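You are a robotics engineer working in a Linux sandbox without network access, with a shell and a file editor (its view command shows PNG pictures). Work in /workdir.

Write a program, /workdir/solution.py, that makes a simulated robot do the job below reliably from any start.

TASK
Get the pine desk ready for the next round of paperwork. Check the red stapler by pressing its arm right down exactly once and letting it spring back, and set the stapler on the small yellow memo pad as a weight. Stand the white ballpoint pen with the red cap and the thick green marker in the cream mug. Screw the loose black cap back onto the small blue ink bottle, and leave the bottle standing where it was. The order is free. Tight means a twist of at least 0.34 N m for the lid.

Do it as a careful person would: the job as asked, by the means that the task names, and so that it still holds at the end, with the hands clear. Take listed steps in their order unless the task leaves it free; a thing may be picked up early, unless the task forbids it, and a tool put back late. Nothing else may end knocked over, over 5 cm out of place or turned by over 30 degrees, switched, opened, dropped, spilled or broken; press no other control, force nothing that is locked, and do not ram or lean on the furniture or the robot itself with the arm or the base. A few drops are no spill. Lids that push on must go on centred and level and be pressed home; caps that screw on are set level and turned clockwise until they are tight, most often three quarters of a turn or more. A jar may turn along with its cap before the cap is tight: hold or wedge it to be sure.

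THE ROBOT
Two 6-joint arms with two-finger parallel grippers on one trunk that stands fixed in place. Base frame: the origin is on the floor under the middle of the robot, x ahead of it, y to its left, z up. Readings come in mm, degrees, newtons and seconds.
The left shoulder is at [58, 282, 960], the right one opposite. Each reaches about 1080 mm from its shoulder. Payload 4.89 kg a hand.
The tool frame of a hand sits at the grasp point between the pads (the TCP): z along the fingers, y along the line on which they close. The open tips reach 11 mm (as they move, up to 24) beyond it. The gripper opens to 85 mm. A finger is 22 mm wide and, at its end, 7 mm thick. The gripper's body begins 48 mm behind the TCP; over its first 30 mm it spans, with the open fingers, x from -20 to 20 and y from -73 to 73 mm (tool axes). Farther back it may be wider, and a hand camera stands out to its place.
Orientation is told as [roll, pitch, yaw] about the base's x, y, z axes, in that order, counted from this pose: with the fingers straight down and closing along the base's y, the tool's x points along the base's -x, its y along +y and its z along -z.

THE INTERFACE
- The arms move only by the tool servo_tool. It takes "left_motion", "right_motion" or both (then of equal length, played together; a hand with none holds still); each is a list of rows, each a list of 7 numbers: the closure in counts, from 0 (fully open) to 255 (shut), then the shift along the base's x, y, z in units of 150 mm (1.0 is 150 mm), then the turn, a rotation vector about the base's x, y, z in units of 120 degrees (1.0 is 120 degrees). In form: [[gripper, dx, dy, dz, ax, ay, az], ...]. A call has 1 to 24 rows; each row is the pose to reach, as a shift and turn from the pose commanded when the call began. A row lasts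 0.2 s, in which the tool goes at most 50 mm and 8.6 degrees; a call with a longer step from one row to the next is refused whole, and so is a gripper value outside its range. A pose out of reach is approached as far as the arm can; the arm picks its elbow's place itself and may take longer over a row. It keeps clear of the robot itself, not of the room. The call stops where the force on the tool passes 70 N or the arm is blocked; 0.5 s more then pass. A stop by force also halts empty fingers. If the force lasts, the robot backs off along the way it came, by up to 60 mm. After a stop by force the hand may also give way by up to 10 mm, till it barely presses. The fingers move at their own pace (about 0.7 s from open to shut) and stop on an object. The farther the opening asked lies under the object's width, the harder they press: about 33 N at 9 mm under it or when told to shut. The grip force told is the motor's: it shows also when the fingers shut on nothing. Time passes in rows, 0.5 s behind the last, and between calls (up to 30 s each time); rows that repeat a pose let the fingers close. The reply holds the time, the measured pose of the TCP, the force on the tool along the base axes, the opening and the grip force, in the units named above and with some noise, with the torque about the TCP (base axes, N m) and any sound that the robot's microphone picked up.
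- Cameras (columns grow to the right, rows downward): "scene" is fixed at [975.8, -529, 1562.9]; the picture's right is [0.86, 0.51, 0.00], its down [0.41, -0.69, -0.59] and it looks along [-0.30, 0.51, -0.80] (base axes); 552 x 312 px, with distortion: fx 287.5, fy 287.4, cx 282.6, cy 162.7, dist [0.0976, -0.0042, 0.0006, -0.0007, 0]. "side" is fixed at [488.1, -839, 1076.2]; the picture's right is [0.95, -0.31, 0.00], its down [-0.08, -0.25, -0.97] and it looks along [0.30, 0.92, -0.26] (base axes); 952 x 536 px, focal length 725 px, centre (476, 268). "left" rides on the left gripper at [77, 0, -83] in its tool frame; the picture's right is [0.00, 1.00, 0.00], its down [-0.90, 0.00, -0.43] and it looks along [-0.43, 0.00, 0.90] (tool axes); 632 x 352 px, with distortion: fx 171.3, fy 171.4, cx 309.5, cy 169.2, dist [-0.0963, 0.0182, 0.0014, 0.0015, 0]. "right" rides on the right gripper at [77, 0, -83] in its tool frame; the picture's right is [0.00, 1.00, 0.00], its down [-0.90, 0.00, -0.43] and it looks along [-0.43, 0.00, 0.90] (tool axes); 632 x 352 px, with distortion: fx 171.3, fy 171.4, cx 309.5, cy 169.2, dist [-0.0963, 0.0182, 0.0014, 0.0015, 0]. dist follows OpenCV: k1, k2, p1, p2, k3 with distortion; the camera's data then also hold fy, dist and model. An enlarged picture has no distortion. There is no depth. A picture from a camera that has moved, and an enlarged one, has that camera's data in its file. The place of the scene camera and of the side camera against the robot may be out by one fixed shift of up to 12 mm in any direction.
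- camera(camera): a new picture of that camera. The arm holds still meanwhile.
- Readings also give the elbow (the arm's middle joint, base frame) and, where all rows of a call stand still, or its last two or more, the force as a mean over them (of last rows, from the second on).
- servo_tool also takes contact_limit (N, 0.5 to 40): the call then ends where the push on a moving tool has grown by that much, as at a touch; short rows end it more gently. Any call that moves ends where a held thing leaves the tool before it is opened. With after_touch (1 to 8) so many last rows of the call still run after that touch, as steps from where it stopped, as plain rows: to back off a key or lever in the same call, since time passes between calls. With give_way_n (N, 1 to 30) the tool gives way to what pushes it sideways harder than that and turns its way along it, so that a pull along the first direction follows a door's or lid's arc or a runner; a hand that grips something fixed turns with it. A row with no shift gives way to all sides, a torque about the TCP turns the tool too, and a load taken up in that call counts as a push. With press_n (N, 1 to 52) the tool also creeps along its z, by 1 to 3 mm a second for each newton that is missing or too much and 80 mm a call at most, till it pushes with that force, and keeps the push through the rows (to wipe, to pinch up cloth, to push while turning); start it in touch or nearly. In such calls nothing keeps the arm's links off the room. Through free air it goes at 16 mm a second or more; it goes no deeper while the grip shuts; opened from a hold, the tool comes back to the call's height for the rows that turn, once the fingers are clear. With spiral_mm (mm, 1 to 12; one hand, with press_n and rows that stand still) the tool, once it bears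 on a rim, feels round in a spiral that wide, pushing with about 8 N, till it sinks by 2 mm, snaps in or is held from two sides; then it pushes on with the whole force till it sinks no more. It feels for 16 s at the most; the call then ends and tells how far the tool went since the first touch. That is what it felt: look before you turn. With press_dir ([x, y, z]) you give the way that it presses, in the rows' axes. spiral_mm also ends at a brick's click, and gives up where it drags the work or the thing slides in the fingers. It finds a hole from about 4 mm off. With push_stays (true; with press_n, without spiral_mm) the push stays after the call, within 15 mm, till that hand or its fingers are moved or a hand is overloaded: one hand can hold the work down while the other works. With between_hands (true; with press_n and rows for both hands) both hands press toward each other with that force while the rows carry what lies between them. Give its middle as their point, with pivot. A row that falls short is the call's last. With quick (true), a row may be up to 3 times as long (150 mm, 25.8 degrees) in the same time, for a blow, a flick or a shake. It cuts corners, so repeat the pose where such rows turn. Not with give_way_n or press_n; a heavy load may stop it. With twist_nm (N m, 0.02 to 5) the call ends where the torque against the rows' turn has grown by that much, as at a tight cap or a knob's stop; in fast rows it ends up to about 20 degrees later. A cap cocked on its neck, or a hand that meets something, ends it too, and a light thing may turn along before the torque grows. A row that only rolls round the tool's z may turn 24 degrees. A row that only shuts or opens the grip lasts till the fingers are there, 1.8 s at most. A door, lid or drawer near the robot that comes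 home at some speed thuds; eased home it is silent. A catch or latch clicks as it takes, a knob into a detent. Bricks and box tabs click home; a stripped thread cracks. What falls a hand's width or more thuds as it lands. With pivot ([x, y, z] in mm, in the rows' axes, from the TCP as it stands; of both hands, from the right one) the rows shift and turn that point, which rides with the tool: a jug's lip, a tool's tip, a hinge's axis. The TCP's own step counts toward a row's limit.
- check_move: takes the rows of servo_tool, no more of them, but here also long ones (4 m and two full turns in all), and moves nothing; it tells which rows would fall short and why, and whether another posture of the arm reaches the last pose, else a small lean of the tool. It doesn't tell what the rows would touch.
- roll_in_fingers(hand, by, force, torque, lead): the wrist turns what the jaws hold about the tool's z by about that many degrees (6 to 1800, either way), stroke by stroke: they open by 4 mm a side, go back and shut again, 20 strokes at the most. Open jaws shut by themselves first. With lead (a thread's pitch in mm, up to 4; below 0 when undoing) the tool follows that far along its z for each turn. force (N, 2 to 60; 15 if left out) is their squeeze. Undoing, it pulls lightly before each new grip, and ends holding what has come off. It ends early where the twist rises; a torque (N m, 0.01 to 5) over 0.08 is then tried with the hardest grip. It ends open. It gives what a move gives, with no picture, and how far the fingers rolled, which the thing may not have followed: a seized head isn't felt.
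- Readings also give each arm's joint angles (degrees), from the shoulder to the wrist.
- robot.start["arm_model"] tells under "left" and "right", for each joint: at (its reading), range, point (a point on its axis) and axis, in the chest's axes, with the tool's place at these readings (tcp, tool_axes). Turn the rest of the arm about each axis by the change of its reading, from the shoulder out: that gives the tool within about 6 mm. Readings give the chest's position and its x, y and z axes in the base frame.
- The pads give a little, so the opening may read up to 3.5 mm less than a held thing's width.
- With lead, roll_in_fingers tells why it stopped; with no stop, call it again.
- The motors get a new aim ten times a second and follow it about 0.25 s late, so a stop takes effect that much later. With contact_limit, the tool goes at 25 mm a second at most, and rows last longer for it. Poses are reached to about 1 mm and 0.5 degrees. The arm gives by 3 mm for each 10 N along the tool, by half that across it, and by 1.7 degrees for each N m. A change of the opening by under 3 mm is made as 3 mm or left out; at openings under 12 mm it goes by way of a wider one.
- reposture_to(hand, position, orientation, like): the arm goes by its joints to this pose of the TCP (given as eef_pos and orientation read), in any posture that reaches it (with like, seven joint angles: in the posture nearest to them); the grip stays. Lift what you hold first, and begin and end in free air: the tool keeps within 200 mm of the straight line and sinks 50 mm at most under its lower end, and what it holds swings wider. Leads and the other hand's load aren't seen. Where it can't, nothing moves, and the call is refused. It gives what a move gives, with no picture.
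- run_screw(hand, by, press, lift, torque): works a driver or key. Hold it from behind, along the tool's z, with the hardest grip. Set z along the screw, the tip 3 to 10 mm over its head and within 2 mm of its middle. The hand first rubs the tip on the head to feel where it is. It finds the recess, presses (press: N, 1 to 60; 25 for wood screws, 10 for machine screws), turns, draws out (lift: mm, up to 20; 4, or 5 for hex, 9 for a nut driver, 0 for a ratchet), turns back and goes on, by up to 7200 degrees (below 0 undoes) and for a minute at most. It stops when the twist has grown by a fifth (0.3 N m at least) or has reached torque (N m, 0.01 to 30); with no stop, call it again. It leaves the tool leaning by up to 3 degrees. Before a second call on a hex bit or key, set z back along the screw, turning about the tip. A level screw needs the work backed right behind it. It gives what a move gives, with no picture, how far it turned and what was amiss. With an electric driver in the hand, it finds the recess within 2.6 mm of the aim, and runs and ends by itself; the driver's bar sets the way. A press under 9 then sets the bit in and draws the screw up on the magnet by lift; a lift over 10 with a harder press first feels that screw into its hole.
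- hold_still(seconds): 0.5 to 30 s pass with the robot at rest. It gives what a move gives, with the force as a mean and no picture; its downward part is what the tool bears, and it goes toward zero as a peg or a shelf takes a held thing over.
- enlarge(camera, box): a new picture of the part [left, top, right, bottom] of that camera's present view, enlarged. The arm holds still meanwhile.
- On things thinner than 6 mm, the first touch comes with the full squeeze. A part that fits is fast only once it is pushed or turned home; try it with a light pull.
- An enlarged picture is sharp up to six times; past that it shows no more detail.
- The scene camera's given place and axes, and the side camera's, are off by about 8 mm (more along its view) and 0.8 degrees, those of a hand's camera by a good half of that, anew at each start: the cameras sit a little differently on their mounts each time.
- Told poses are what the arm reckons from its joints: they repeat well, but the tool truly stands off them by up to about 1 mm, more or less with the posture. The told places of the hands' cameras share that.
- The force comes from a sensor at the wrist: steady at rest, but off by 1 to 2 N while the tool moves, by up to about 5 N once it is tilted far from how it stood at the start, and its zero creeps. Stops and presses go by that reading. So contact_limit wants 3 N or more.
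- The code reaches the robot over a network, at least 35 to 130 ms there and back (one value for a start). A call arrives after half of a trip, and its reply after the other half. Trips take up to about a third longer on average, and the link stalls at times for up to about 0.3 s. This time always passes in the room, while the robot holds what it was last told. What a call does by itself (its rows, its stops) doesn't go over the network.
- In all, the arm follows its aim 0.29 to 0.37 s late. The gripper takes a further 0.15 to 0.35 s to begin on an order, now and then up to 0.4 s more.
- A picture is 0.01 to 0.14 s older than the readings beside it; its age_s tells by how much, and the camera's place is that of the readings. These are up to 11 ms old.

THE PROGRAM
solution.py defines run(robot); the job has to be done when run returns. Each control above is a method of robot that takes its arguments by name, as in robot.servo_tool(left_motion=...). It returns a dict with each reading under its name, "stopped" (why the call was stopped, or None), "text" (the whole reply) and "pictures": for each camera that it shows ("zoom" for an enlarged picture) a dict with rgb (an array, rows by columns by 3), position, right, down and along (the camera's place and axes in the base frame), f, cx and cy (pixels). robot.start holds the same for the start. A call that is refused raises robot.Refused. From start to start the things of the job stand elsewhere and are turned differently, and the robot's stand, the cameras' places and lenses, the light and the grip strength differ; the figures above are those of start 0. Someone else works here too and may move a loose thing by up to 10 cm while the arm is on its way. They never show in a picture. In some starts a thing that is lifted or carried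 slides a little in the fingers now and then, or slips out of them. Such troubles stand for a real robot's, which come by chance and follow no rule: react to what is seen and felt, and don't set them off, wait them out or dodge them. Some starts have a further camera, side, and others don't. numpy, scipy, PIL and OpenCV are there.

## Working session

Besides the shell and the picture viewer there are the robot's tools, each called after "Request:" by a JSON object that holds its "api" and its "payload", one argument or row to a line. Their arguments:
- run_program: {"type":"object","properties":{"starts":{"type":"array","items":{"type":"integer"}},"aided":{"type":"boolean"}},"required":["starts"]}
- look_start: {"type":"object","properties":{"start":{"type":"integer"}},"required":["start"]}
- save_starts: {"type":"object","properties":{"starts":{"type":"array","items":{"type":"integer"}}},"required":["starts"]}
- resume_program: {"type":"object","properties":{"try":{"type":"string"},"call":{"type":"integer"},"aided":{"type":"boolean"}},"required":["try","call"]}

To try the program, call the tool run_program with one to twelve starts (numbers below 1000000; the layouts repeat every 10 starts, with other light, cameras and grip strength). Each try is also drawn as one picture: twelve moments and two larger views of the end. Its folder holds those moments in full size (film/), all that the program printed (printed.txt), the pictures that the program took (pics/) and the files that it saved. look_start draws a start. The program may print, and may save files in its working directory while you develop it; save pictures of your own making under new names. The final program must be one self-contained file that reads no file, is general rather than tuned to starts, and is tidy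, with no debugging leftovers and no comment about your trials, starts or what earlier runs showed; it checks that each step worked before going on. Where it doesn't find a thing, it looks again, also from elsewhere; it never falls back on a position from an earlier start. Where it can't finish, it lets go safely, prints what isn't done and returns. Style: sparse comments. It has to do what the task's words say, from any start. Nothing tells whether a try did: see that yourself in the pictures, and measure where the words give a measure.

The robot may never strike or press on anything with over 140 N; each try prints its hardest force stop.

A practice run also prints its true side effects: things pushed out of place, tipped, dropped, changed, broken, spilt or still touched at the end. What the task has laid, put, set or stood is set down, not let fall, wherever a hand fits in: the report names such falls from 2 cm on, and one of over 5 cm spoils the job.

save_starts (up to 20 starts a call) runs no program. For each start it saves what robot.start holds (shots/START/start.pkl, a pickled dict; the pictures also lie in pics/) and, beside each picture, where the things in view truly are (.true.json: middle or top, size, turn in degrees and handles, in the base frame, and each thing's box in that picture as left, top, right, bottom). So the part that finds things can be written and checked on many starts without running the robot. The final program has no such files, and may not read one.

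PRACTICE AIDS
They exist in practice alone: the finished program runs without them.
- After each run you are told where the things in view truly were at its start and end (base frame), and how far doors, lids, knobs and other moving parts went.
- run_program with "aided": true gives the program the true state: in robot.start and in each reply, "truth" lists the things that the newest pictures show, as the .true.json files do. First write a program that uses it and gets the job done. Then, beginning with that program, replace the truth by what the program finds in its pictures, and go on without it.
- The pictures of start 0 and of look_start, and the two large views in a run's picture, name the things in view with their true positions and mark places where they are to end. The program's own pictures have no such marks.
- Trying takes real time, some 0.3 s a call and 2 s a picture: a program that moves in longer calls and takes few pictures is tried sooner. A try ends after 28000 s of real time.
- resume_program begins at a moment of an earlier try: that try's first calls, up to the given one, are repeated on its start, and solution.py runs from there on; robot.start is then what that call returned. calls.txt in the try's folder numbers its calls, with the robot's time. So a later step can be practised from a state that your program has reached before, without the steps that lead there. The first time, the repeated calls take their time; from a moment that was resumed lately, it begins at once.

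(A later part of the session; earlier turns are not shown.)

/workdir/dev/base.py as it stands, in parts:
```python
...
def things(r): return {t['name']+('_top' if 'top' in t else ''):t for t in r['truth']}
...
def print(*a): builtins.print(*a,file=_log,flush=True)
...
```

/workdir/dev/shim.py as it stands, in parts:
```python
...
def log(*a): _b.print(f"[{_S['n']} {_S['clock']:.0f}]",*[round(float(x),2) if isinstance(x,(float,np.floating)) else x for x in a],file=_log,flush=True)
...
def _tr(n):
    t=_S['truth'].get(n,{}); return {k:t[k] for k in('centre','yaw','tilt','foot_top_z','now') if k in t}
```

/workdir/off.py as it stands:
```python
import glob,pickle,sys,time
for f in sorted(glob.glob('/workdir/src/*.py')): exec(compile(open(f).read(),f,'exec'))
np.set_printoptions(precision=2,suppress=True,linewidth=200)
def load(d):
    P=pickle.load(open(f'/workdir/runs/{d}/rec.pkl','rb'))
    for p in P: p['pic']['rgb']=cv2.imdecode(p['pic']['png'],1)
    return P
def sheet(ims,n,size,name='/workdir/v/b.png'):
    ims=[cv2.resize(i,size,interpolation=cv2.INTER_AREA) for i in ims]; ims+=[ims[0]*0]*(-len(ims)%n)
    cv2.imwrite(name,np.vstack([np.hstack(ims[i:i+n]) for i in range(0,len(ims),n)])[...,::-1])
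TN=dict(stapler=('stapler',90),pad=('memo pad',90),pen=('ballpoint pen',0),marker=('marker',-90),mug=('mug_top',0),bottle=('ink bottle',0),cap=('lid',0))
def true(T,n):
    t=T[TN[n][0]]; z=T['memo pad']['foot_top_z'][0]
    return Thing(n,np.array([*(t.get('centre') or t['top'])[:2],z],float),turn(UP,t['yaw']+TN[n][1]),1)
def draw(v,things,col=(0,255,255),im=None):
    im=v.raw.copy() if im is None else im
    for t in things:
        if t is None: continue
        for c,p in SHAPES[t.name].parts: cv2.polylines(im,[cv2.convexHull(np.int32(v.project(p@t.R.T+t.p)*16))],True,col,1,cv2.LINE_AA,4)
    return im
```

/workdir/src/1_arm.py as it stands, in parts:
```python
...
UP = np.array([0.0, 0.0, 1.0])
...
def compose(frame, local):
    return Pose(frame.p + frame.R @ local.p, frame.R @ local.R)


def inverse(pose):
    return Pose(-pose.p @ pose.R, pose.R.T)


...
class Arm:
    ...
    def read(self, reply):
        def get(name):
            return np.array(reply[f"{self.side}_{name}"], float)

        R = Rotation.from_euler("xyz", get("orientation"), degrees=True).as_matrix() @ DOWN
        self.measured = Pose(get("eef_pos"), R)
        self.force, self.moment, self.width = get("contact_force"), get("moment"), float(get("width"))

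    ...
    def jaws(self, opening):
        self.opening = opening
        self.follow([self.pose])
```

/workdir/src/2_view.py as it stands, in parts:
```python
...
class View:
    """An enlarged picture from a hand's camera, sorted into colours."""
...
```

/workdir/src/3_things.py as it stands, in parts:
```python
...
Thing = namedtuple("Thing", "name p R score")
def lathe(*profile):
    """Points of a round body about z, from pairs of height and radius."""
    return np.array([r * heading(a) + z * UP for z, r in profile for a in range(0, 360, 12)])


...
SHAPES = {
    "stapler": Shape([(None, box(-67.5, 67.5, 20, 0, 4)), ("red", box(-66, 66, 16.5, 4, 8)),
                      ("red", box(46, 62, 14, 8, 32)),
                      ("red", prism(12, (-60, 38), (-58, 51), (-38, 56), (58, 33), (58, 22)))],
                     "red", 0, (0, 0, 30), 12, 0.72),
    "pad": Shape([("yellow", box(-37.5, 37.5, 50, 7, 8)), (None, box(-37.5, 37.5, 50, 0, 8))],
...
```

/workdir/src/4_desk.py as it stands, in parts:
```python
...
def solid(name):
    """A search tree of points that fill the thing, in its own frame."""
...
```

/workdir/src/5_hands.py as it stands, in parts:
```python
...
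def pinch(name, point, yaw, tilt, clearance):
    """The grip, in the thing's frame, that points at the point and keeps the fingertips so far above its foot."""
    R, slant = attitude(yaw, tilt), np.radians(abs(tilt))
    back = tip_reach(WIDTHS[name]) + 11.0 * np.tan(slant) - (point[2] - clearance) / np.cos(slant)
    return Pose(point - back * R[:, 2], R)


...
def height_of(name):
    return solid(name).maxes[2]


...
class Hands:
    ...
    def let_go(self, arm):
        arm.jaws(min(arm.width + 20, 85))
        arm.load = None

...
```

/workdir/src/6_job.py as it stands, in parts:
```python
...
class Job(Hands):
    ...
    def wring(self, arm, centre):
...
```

```bash
cd /workdir && ./lg
```

```text
/workdir/runs/010_start0
[25 47] touch [794.9 149.1 811.5] 747.8 vision 749.12 [748, 756]
[25 47] stock [stapler [ 0.6 1. -0.2] 0 s0.96, pad [ 0.1 -0.3 -0.2] 0 s0.88, pen [ 0. 0. -0.2] 0 s0.87, marker [ 1.1 0.9 -0.2] -0 s0.95, mug [ 0.8 -0.7 -0.2] 1 s0.96, bottle [ 0.1 0.2 -0.2] 0 s0.97, cap [ 0.5 0.1 -0.2] 0 s0.94] cpu3.2
[25 47] mounts [array([-1.6, -3.2, 0.8, -0. , -0. , 0.1]), array([ 2.5, -4.7, -0.3, -0. , -0.4, 0.3])] cpu15.4
[27 57] inspect l [763 78 830] y-30 t-0 cap [-0.3 0.6 -0.2] 0 s0.91 cpu0.1
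[30 62] shut cap l [743 99 772] y0 t-0 29.7 [ 0.3 -0.2 0.5] (33.1, 0.1)
[31 64] route l [743 99 792] y0 t-0 [[743 99 852] y0 t-0, [748 352 852] y60 t0, [748 352 840] y60 t0] cpu0.1
[33 68] inspect l [748 352 840] y60 t0 bottle [ 1.1 -0.3 -0.2] 0 s0.96 cpu0.2
[33 68] route l [748 352 840] y60 t0 [[748 352 855] y60 t0, [749 312 855] y60 t0, [749 312 840] y60 t0] cpu0
[39 76] seat [0. 0. 0.] True [-0. 0.2 0.5] [0.7 0.1 1.3] {c: [749, 312, 802], yaw: -32, tilt: 0, z: [796, 807]} {c: [749, 312, 774], yaw: -30, tilt: 0, z: [748, 801]}
[41 82] stroke 1.2 [-1.2 0. 9. ] [ 2. 18. 7.] {c: [749, 312, 800], yaw: -142, tilt: 0, z: [795, 806]} {c: [749, 312, 774], yaw: -30, tilt: 0, z: [748, 801]}
[45 90] shut cap l [749 312 820] y60 t0 29.7 [ 0.5 -0.3 0. ] (32.8, 0)
[47 96] stroke 2.4 [0.1 1.1 8. ] [2. 4. 5.] {c: [749, 312, 799], yaw: 108, tilt: 0, z: [794, 805]} {c: [749, 312, 774], yaw: -31, tilt: 0, z: [748, 801]}
[54 108] inspect r [748 324 846] y80 t45 bottle [-0.9 1.9 -0.2] 0 s0.84 cpu0.1
[57 115] shut bottle r [747 306 776] y80 t45 43 [-1.2 -1.8 1.7] (0, 32.2)
[59 120] FAILED the left hand met something on its way down
[68 135] set down [747 306 776] y80 t45
[71 144] inspect r [748 326 847] y80 t45 bottle [-0.6 1.9 0.3] 0 s0.84 cpu0.1
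[74 152] shut bottle r [747 306 777] y80 t45 42.7 [-1.1 -1.5 0.9] (0.1, 32.4)
[76 157] FAILED the left hand met something on its way down
[85 172] set down [747 306 777] y80 t45
[88 181] inspect r [747 327 847] y80 t45 bottle [-0.7 2.4 0.2] 0 s0.84 cpu0.1
[91 189] shut bottle r [746 307 777] y80 t45 42.7 [-1.2 -1.2 1.3] (0, 32.4)
[93 194] FAILED the left hand met something on its way down
[102 208] set down [746 307 777] y80 t45
[105 218] inspect r [746 327 847] y80 t45 bottle [-0.4 1.9 0.1] 0 s0.84 cpu0.1
[108 225] shut bottle r [745 307 777] y80 t45 42.7 [-1.2 -0.7 0.9] (0, 32.3)
[110 230] FAILED the left hand met something on its way down
[119 245] set down [745 307 777] y80 t45
[122 252] inspect l [823 303 951] y-9 t-0 bottle [-0.9 0.1 0.5] 0 s0.98 cpu0.1
[125 258] inspect r [ 908 -133 878] y-2 t-0 stapler [ 0.4 1.5 -0.2] 0 s0.94 cpu0.2
[128 263] press -1.3 [ 0. -0.1 0.5] {c: [843, -35, 784], now: -0}
[129 264] press 0 [-1.3 -0.5 4.9] {c: [843, -35, 784], now: -0}
[130 265] press 1 [-3.7 -1.3 8.5] {c: [843, -35, 783], now: 0.6}
[131 266] press 2.8 [-5.9 -1.7 13.1] {c: [842, -35, 782], now: 1.8}
[132 267] press 4.7 [-6.4 -1.8 16.8] {c: [842, -35, 781], now: 2.9}
[133 269] press 5.7 [-6.5 -2.4 19.1] {c: [842, -35, 780], now: 3.7}
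[134 270] press 7.4 [-7.9 -3.2 23. ] {c: [842, -35, 779], now: 4.8}
[135 271] press 9.2 [-9.7 -3.7 26.5] {c: [842, -35, 778], now: 5.9}
[136 272] press 10.6 [-10.8 -3.8 29.6] {c: [842, -35, 777], now: 6.8}
[137 274] press 11.5 [-11.7 -4.5 34.6] {c: [842, -35, 777], now: 7.3}
[138 275] press 11.6 [-10.1 -3.7 40.3] {c: [842, -35, 777], now: 7.3}
[142 284] inspect l [887 27 905] y-2 t8 stapler [-1.4 -0.4 -0.2] 0 s0.91 cpu0.2
[145 291] shut stapler l [845 -35 773] y-2 t8 39.9 [ 0.6 -1. 0.6] (32.2, 25.9)
[148 296] inspect l [734 96 895] y-92 t8 pad [ 0.5 1.5 -0.2] 0 s0.88 cpu0.2
[152 304] set down [875 138 781] y-92 t8
[154 305] inspect l [875 98 912] y-92 t8 stapler [-0.7 0.7 7.5] 0 s0.98 cpu0.1
[157 312] inspect r [ 871 -367 865] y6 t-15 marker [-0.4 1.1 -0.2] -0 s0.96 cpu0.1
[160 317] shut marker r [ 829 -367 774] y6 t-15 16.4 [-0.5 0. 1.7] (0, 33.2)
[161 319] route r [ 829 -367 794] y6 t-15 [[ 829 -367 809] y6 t-15, [ 676 -234 983] y0 t53] cpu0
[164 322] FAILED the mug is no longer where it was seen
[169 329] route r [ 676 -234 983] y0 t53 [[ 794 -270 878] y3 t15, [ 829 -367 794] y6 t-15] cpu0
[173 337] set down [ 829 -367 774] y6 t-15
[195 371] stock [pad [ 0.5 1.5 -0.2] 0 s0.88, stapler [-0.7 0.7 7.5] 0 s0.98, pen [ 0.2 0.8 -0.2] 0 s0.87, mug [ 15.7 -22.6 -0.2] 92 s0.84, bottle [-0.4 0.6 -0.2] 0 s0.95, marker [ 1. 1.5 -0.2] -0 s0.95] cpu2.5
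[198 379] inspect r [ 868 -355 865] y4 t-15 marker [-0.2 1. -0.2] -0 s0.96 cpu0.1
[200 383] FAILED the right hand met something on its way down
[210 397] inspect r [ 867 -356 865] y4 t-15 marker [-0.5 1.2 -0.2] -0 s0.96 cpu0.1
[212 400] FAILED the right hand met something on its way down
[222 415] inspect r [ 866 -355 865] y4 t-15 marker [-0.3 1.5 -0.2] -0 s0.96 cpu0.1
[224 418] FAILED the right hand met something on its way down
[234 433] inspect r [738 -45 860] y88 t-15 pen [-0.7 1.5 -0.2] 0 s0.85 cpu0.2
[237 438] shut pen r [737 -85 774] y88 t-15 10.5 [-0.1 0.9 0.6] (0.1, 33)
[241 444] FAILED the mug is no longer where it was seen
[250 459] set down [737 -85 775] y88 t-15
[272 494] stock [pad [ 0.5 1.5 -0.2] 0 s0.88, stapler [-0.7 0.7 7.5] 0 s0.98, pen [-0.5 0.9 -0.2] -91 s0.87, mug [ 17.2 -26.3 -0.2] 122 s0.84, bottle [-0.1 3.2 -0.2] 0 s0.92, marker [ 0.5 1.4 -0.2] -0 s0.95] cpu2.4
[275 503] inspect r [736 -45 860] y88 t-15 pen [-0. 1.3 -0.2] -91 s0.85 cpu0.2
[278 508] shut pen r [737 -85 774] y88 t-15 10.5 [-0.6 0.8 0.5] (0, 32.8)
[281 513] FAILED the mug is no longer where it was seen
[290 529] set down [736 -85 775] y88 t-15
[312 565] stock [pad [ 0.5 1.5 -0.2] 0 s0.88, stapler [-0.7 0.7 7.5] 0 s0.98, pen [ 0.6 2.2 -0.2] 94 s0.87, mug [ 324.2 -273. -0.2] -139 s0.85, bottle [-0.7 -0.1 -0.2] 0 s0.97, marker [ 1. 1.7 -0.2] -0 s0.95] cpu2.5
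[315 574] inspect r [737 -44 860] y89 t-15 pen [-0.7 1.5 -0.2] 94 s0.85 cpu0.1
[318 579] shut pen r [735 -85 774] y89 t-15 10.5 [-0.2 1.3 0.9] (0.2, 32.9)
[319 580] FAILED found no way to reach the mug
[328 592] set down [736 -85 774] y89 t-15
[331 599] inspect r [735 -45 860] y89 t-15 pen [-0.1 2.2 0.1] 155 s0.85 cpu0.1
[334 605] shut pen r [735 -84 775] y89 t-15 10.5 [-0.4 1.3 1.3] (0.1, 32.8)
[335 606] FAILED found no way to reach the mug
[344 618] set down [735 -84 774] y89 t-15
[345 622] END 
 lid {c: [747, 313, 799], yaw: 111, tilt: 0, z: [794, 805]} 
 ink bottle {c: [747, 313, 774], yaw: -28, tilt: 0, z: [748, 801]} 
 stapler {c: [875, 134, 773], yaw: 178, tilt: 0, z: [756, 790]} 
 memo pad {c: [874, 134, 752], yaw: -92, tilt: 0, z: [748, 756]} 
 marker {c: [774, -360, 755], yaw: 94, tilt: 60, z: [744, 765]} 
 ballpoint pen {c: [734, -140, 752], yaw: 0, tilt: 90, z: [748, 757]} 
 mug {c: [823, -269, 778], yaw: -142, tilt: 89, z: [717, 839]}
found no way to reach the mug
found no way to reach the mug
Not done: the cap is not screwed tight
Not done: the marker is not in the mug
Not done: the pen is not in the mug
```

```bash
cd /workdir && cat > t6.py <<'E'
from off import *
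P=load(sys.argv[1]); ns=[int(a) for a in sys.argv[2:]]
ims=[]
for p in P:
    if p['n'] in ns or not ns and p['tag']=='close':
        v=View(p['pic'],p['mount'],p['gain']); im=v.raw.copy()
        cv2.putText(im,str(p['n']),(5,25),0,.9,(0,255,255),2)
        h,w=im.shape[:2]; k=min(500/w,330/h); im=cv2.resize(im,None,fx=k,fy=k,interpolation=cv2.INTER_AREA); o=np.zeros((331,501,3),np.uint8); o[:im.shape[0],:im.shape[1]]=im; ims.append(o); print(p['n'],v.raw.shape,round(v.f),end='; ')
n=3 if len(ims)<10 else 5
sheet(ims,n,(500,330) if n==3 else (300,198))
E
python3 t6.py 010_start0 27 33 54 148 163 164; sed -n 56,62p runs/010_start0/calls.txt | cut -c1-400
```

```text
27 (351, 632, 3) 669; 33 (351, 632, 3) 529; 54 (351, 632, 3) 372; 148 (351, 632, 3) 358; 163 (351, 632, 3) 354; 164 (351, 632, 3) 264; 56 113.3 s servo_tool
57 115.3 s servo_tool
58 118.3 s servo_tool
59 120.3 s servo_tool
60 121.3 s servo_tool
61 122.7 s servo_tool
62 124.1 s servo_tool
```

View /workdir/v/b.png

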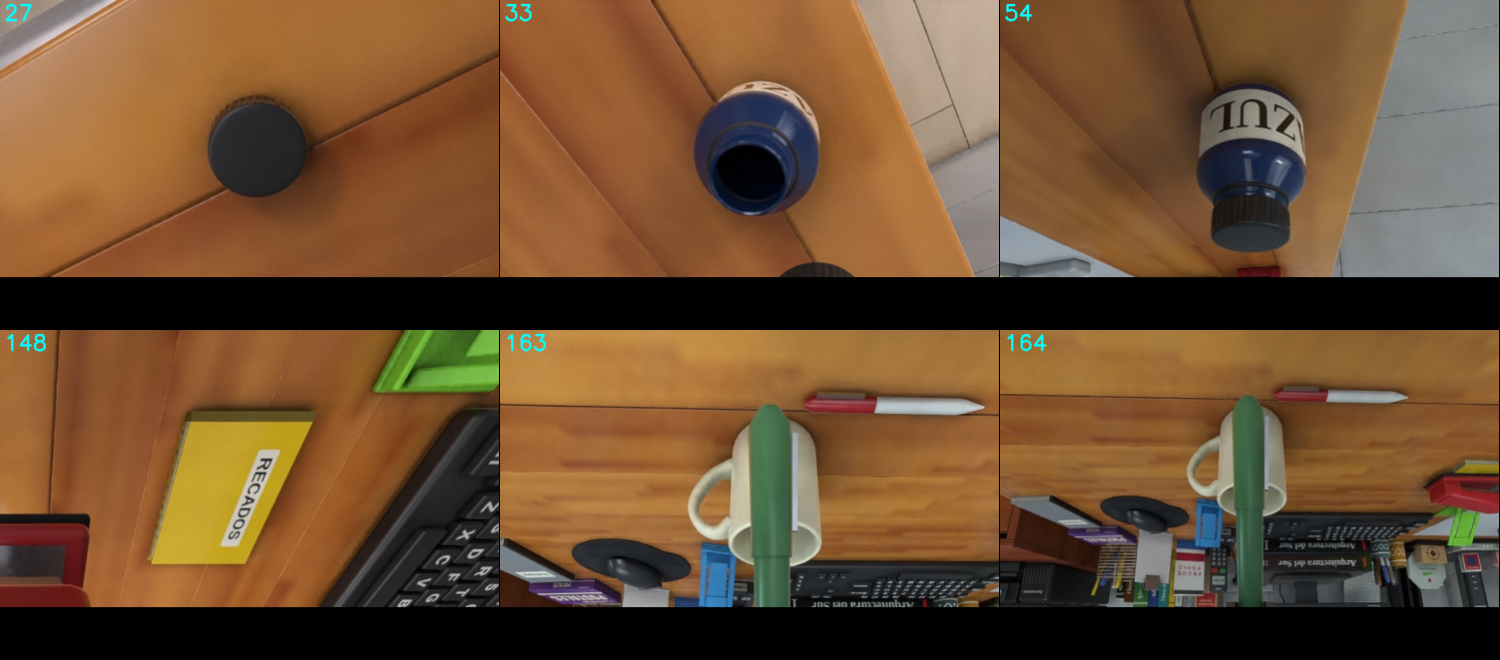

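```bash
cd /workdir && cat > ed.py <<'E'
def sub(f,*pairs):
    p=f'/workdir/src/{f}.py' if '/' not in f else f'/workdir/{f}'; s=open(p).read()
    for a,b in zip(pairs[::2],pairs[1::2]):
        assert s.count(a)==1,(s.count(a),a)
        s=s.replace(a,b)
    open(p,'w').write(s)
E
python3 - <<'E'
from ed import sub
sub('3_things','''("other", lathe((0, 20.5), (2, 22), (31, 22)))],''','''("other", lathe((0, 20.5), (2, 22), (31, 22))), (None, lathe((45, 15), (57, 15)))],''')
sub('4_desk','''        self.things = {}
''','''        self.things = {}
        self.lost = set(SHAPES)
''','''    def chart(self''','''    def note(self, thing):
        self.things[thing.name] = thing
        self.lost.discard(thing.name)

    def lose(self, name):
        self.things.pop(name, None)
        self.lost.add(name)

    def ceiling(self):
        """The height up to which something unseen may stand anywhere."""
        return self.z + max(map(height_of, self.lost), default=0.0)

    def chart(self''','''def squeeze(''','''def height_of(name):
    return solid(name).maxes[2]


def squeeze(''')
sub('5_hands','''def height_of(name):
    return solid(name).maxes[2]


''','',
'spheres[..., 3] - self.desk.z)','spheres[..., 3] - self.desk.ceiling())',
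'''            self.desk.things.pop(name, None)
''','''            self.desk.lose(name)
''','''                self.desk.things[name] = thing
''','''                self.desk.note(thing)
''','''hidden = 0.42 if arm.load and arm.load.origin.name == "stapler" else 0.0''','''hidden = HIDDEN.get(arm.load.origin.name) if arm.load else None''',
'''            del self.desk.things[thing.name]
''','''            self.desk.lose(thing.name)
''','''        self.desk.things[thing.name] = found[0]
''','''        self.desk.note(found[0])
''','''self.desk.things[name] = Thing(name, *compose(arm.measured, inverse(arm.load.grip)), 1.0)''','''self.desk.note(Thing(name, *compose(arm.measured, inverse(arm.load.grip)), 1.0))''',
'''# grip: the''','''# How far to either side a held thing blocks the hand's camera, as a slope.
HIDDEN = {"stapler": 0.42, "marker": 0.16, "pen": 0.12}

# grip: the''')
sub('6_job','''pinch("bottle", 21 * UP, 80, 45, 5.5)), compose(frame, pinch("cap", 52 * UP, -70, 35, 40.0))''','''pinch("bottle", 11.5 * UP, 80, 45, 4)), compose(frame, pinch("cap", 49 * UP, -70, 35, 41))''',
'''[1], 35, 52.0)''','''[1], 35, 44.0)''','''                return
            self.let_go(arm)
''','''                return
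            arm.jaws(44.0)
''','''        self.wring(self.left, bottle.p)
''','''        self.wring(self.left, bottle.p)
        log('wrung', _tr('lid'), _tr('ink bottle'))
''','''            else:
                self.let_go(arm)
''','''            else:
                if arm.load:
                    self.desk.lose(arm.load.origin.name)
                self.let_go(arm)
''','''        self.desk.things[name] = leaning
''','''        self.desk.note(leaning)
''')
sub('5_hands','arm.jaws(min(arm.width + 20, 85))','arm.jaws(min(arm.width + 15, 85))')
E
./mk
```

```text
(no output)
```

Request:
{"api": "run_program", "payload": {
  "starts": [0,1,2],
  "aided": true
}}

```text
start 0: the program ran to its end; ended at 401 s after 226 calls; force stops 0; side effects: none; picture: runs/011_start0/film.png
truly, at the start (base frame, mm): stapler arm middle [843.0, -35.0, 784.0], turned to -0.0 degrees (shut 0.0, open 7.0); stapler middle [849.0, -35.0, 765.0], turned -92.0 degrees; memo pad middle [874.0, 134.0, 752.0], turned -92.0 degrees; ballpoint pen middle [736.0, -140.0, 752.0], turned 88.0 degrees; mug top [783.0, -233.0, 755.0], turned -92.0 degrees; marker middle [777.0, -373.0, 755.0], turned 96.0 degrees; ink bottle middle [748.0, 312.0, 774.0], turned -30.0 degrees; mug middle [782.0, -251.0, 795.0], turned -92.0 degrees; lid middle [743.0, 98.0, 753.0], turned -92.0 degrees; green phone stand back rest middle [981.0, 218.0, 798.0], turned to 27.0 degrees (shut 10.0, open 84.0); green phone stand middle [982.0, 218.0, 755.0], turned -92.0 degrees; tape dispenser middle [790.0, 601.0, 779.0], turned 178.0 degrees; blue phone stand back rest middle [975.0, -324.0, 798.0], turned to 27.0 degrees (shut 10.0, open 84.0); tape roll middle [791.0, 638.0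, 787.0], turned -92.0 degrees
truly, at the end (base frame, mm): stapler arm middle [875.0, 140.0, 792.0], turned to -0.0 degrees (shut 0.0, open 7.0); stapler middle [875.0, 134.0, 773.0], turned 179.0 degrees; memo pad middle [874.0, 134.0, 752.0], turned -92.0 degrees; ballpoint pen middle [778.0, -221.0, 815.0], turned 112.0 degrees; mug top [783.0, -233.0, 755.0], turned -92.0 degrees; marker middle [799.0, -230.0, 820.0], turned 28.0 degrees; ink bottle middle [749.0, 312.0, 774.0], turned -34.0 degrees; lid middle [749.0, 312.0, 799.0], turned 68.0 degrees; mug middle [782.0, -251.0, 795.0], turned -92.0 degrees; tape dispenser middle [790.0, 601.0, 779.0], turned 178.0 degrees
truly, parts that move: stapler arm turns from 0 (shut) to 7 (open) degrees: -0 at the start, -0 to 7.3 on the way, -0 at the end; green phone stand back rest turns from 10 (shut) to 84 (open) degrees: 27 at the start, 27 to 27 on the way, 27 at the end; blue phone stand back rest turns from 10 (shut) to 84 (open) degrees: 27 at the start, 27 to 27 on the way, 27 at the end; memo holder jaw turns from 0 (shut) to 25 (open) degrees: -0 at the start, -0 to -0 on the way, -0 at the end; answering machine page key slides from 0 (shut) to 2 (open) mm: -0 at the start, -0 to -0 on the way, -0 at the end; mouse left button slides from 0 (shut) to 2 (open) mm: -0 at the start, -0 to -0 on the way, -0 at the end; mouse right button slides from 0 (shut) to 2 (open) mm: -0 at the start, -0 to -0 on the way, -0 at the end; keyboard number pad zero key slides from 0 (shut) to 3 (open) mm: -0 at the start, -0 to -0 on the way, -0 at the end
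the pen is not in the mug
the pen is nowhere to be seen
the pen is nowhere to be seen
the pen is nowhere to be seen
Not done: the pen is not in the mug

start 1: the program ran to its end; ended at 440 s after 255 calls; force stops 0; side effects: none; picture: runs/011_start1/film.png
truly, at the start (base frame, mm): stapler arm middle [856.0, -113.0, 793.0], turned to -0.0 degrees (shut 0.0, open 7.0); stapler middle [862.0, -113.0, 773.0], turned -97.0 degrees; memo pad middle [902.0, 53.0, 760.0], turned -97.0 degrees; ballpoint pen middle [740.0, -209.0, 761.0], turned 83.0 degrees; mug top [779.0, -305.0, 763.0], turned -97.0 degrees; marker middle [841.0, -496.0, 763.0], turned 117.0 degrees; ink bottle middle [935.0, 262.0, 783.0], turned -4.0 degrees; mug middle [777.0, -323.0, 804.0], turned -97.0 degrees; lid middle [768.0, 29.0, 762.0], turned -97.0 degrees; blue phone stand back rest middle [962.0, -412.0, 806.0], turned to 27.0 degrees (shut 10.0, open 84.0); blue phone stand middle [962.0, -412.0, 763.0], turned -112.0 degrees; green phone stand back rest middle [1016.0, 127.0, 806.0], turned to 27.0 degrees (shut 10.0, open 84.0); keyboard number pad zero key middle [1011.0, -280.0, 776.0], slid to -0.0 (shut 0.0, open 3.0); keyboard number pad three key middle [1026.0, -320.0, 776.0], slid to -0.0 (shut 0.0, open 3.0); keyboard number pad two key middle [1028.0, -301.0, 776.0], slid to -0.0 (shut 0.0, open 3.0); keyboard right key middle [1015.0, -245.0, 776.0], slid to -0.0 (shut 0.0, open 3.0)
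truly, at the end (base frame, mm): stapler arm middle [901.0, 47.0, 801.0], turned to -0.0 degrees (shut 0.0, open 7.0); stapler middle [902.0, 53.0, 781.0], turned -7.0 degrees; memo pad middle [902.0, 53.0, 760.0], turned -97.0 degrees; ballpoint pen middle [766.0, -317.0, 825.0], turned -86.0 degrees; mug top [779.0, -305.0, 763.0], turned -97.0 degrees; marker middle [790.0, -313.0, 827.0], turned -96.0 degrees; ink bottle middle [934.0, 263.0, 783.0], turned 34.0 degrees; mug middle [777.0, -323.0, 804.0], turned -97.0 degrees
truly, parts that move: stapler arm turns from 0 (shut) to 7 (open) degrees: -0 at the start, -0 to 7.3 on the way, -0 at the end; blue phone stand back rest turns from 10 (shut) to 84 (open) degrees: 27 at the start, 27 to 27 on the way, 27 at the end; green phone stand back rest turns from 10 (shut) to 84 (open) degrees: 27 at the start, 27 to 27 on the way, 27 at the end; keyboard number pad zero key slides from 0 (shut) to 3 (open) mm: -0 at the start, -0 to -0 on the way, -0 at the end; keyboard number pad three key slides from 0 (shut) to 3 (open) mm: -0 at the start, -0 to -0 on the way, -0 at the end; keyboard number pad two key slides from 0 (shut) to 3 (open) mm: -0 at the start, -0 to -0 on the way, -0 at the end; keyboard right key slides from 0 (shut) to 3 (open) mm: -0 at the start, -0 to -0 on the way, -0 at the end; keyboard number pad one key slides from 0 (shut) to 3 (open) mm: -0 at the start, -0 to -0 on the way, -0 at the end
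the pen is not in the mug
the pen is nowhere to be seen
the pen is nowhere to be seen
the pen is nowhere to be seen
Not done: the pen is not in the mug

start 2: the program ran to its end; ended at 472 s after 269 calls; force stops 0; side effects: none; picture: runs/011_start2/film.png
truly, at the start (base frame, mm): stapler arm middle [905.0, -22.0, 781.0], turned to -0.0 degrees (shut 0.0, open 7.0); stapler middle [911.0, -22.0, 761.0], turned -93.0 degrees; memo pad middle [941.0, 146.0, 748.0], turned -93.0 degrees; ballpoint pen middle [795.0, -125.0, 749.0], turned 87.0 degrees; mug top [840.0, -219.0, 751.0], turned -93.0 degrees; marker middle [817.0, -610.0, 752.0], turned 70.0 degrees; ink bottle middle [898.0, 385.0, 771.0], turned -133.0 degrees; mug middle [839.0, -236.0, 792.0], turned -93.0 degrees; memory stick middle [815.0, -432.0, 629.0], turned -93.0 degrees; blue phone stand back rest middle [1029.0, -315.0, 795.0], turned to 27.0 degrees (shut 10.0, open 84.0); lid middle [809.0, 114.0, 750.0], turned -93.0 degrees; blue phone stand middle [1029.0, -315.0, 751.0], turned -108.0 degrees; tape dispenser middle [871.0, 615.0, 776.0], turned 177.0 degrees; code card middle [852.0, -545.0, 626.0], turned -93.0 degrees; mouse middle [1061.0, -462.0, 765.0], turned -68.0 degrees; mouse pad middle [1051.0, -461.0, 746.0], turned -93.0 degrees
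truly, at the end (base frame, mm): stapler arm middle [938.0, 141.0, 789.0], turned to -0.0 degrees (shut 0.0, open 7.0); stapler middle [941.0, 146.0, 769.0], turned -34.0 degrees; memo pad middle [942.0, 146.0, 748.0], turned -93.0 degrees; ballpoint pen middle [849.0, -217.0, 811.0], turned 1.0 degrees; mug top [840.0, -219.0, 751.0], turned -93.0 degrees; marker middle [817.0, -610.0, 752.0], turned 70.0 degrees; ink bottle middle [897.0, 384.0, 771.0], turned -135.0 degrees; mug middle [839.0, -236.0, 792.0], turned -93.0 degrees; lid middle [897.0, 384.0, 796.0], turned 88.0 degrees
truly, parts that move: stapler arm turns from 0 (shut) to 7 (open) degrees: -0 at the start, -0 to 7.3 on the way, -0 at the end; blue phone stand back rest turns from 10 (shut) to 84 (open) degrees: 27 at the start, 27 to 27 on the way, 27 at the end; mouse left button slides from 0 (shut) to 2 (open) mm: -0 at the start, -0 to -0 on the way, -0 at the end; pine desk right first drawer slides from 0 (shut) to 400 (open) mm: 0 at the start, 0 to 0 on the way, 0 at the end; mouse right button slides from 0 (shut) to 2 (open) mm: -0 at the start, -0 to -0 on the way, -0 at the end; keyboard number pad zero key slides from 0 (shut) to 3 (open) mm: -0 at the start, -0 to -0 on the way, -0 at the end; keyboard number pad three key slides from 0 (shut) to 3 (open) mm: -0 at the start, -0 to -0 on the way, -0 at the end; keyboard number pad two key slides from 0 (shut) to 3 (open) mm: -0 at the start, -0 to -0 on the way, -0 at the end
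found no way to see the marker
found no way to see the marker
found no way to see the marker
found no way to see the marker
the pen is not in the mug
the pen is nowhere to be seen
the pen is nowhere to be seen
the pen is nowhere to be seen
Not done: the marker is not in the mug
Not done: the pen is not in the mug
```

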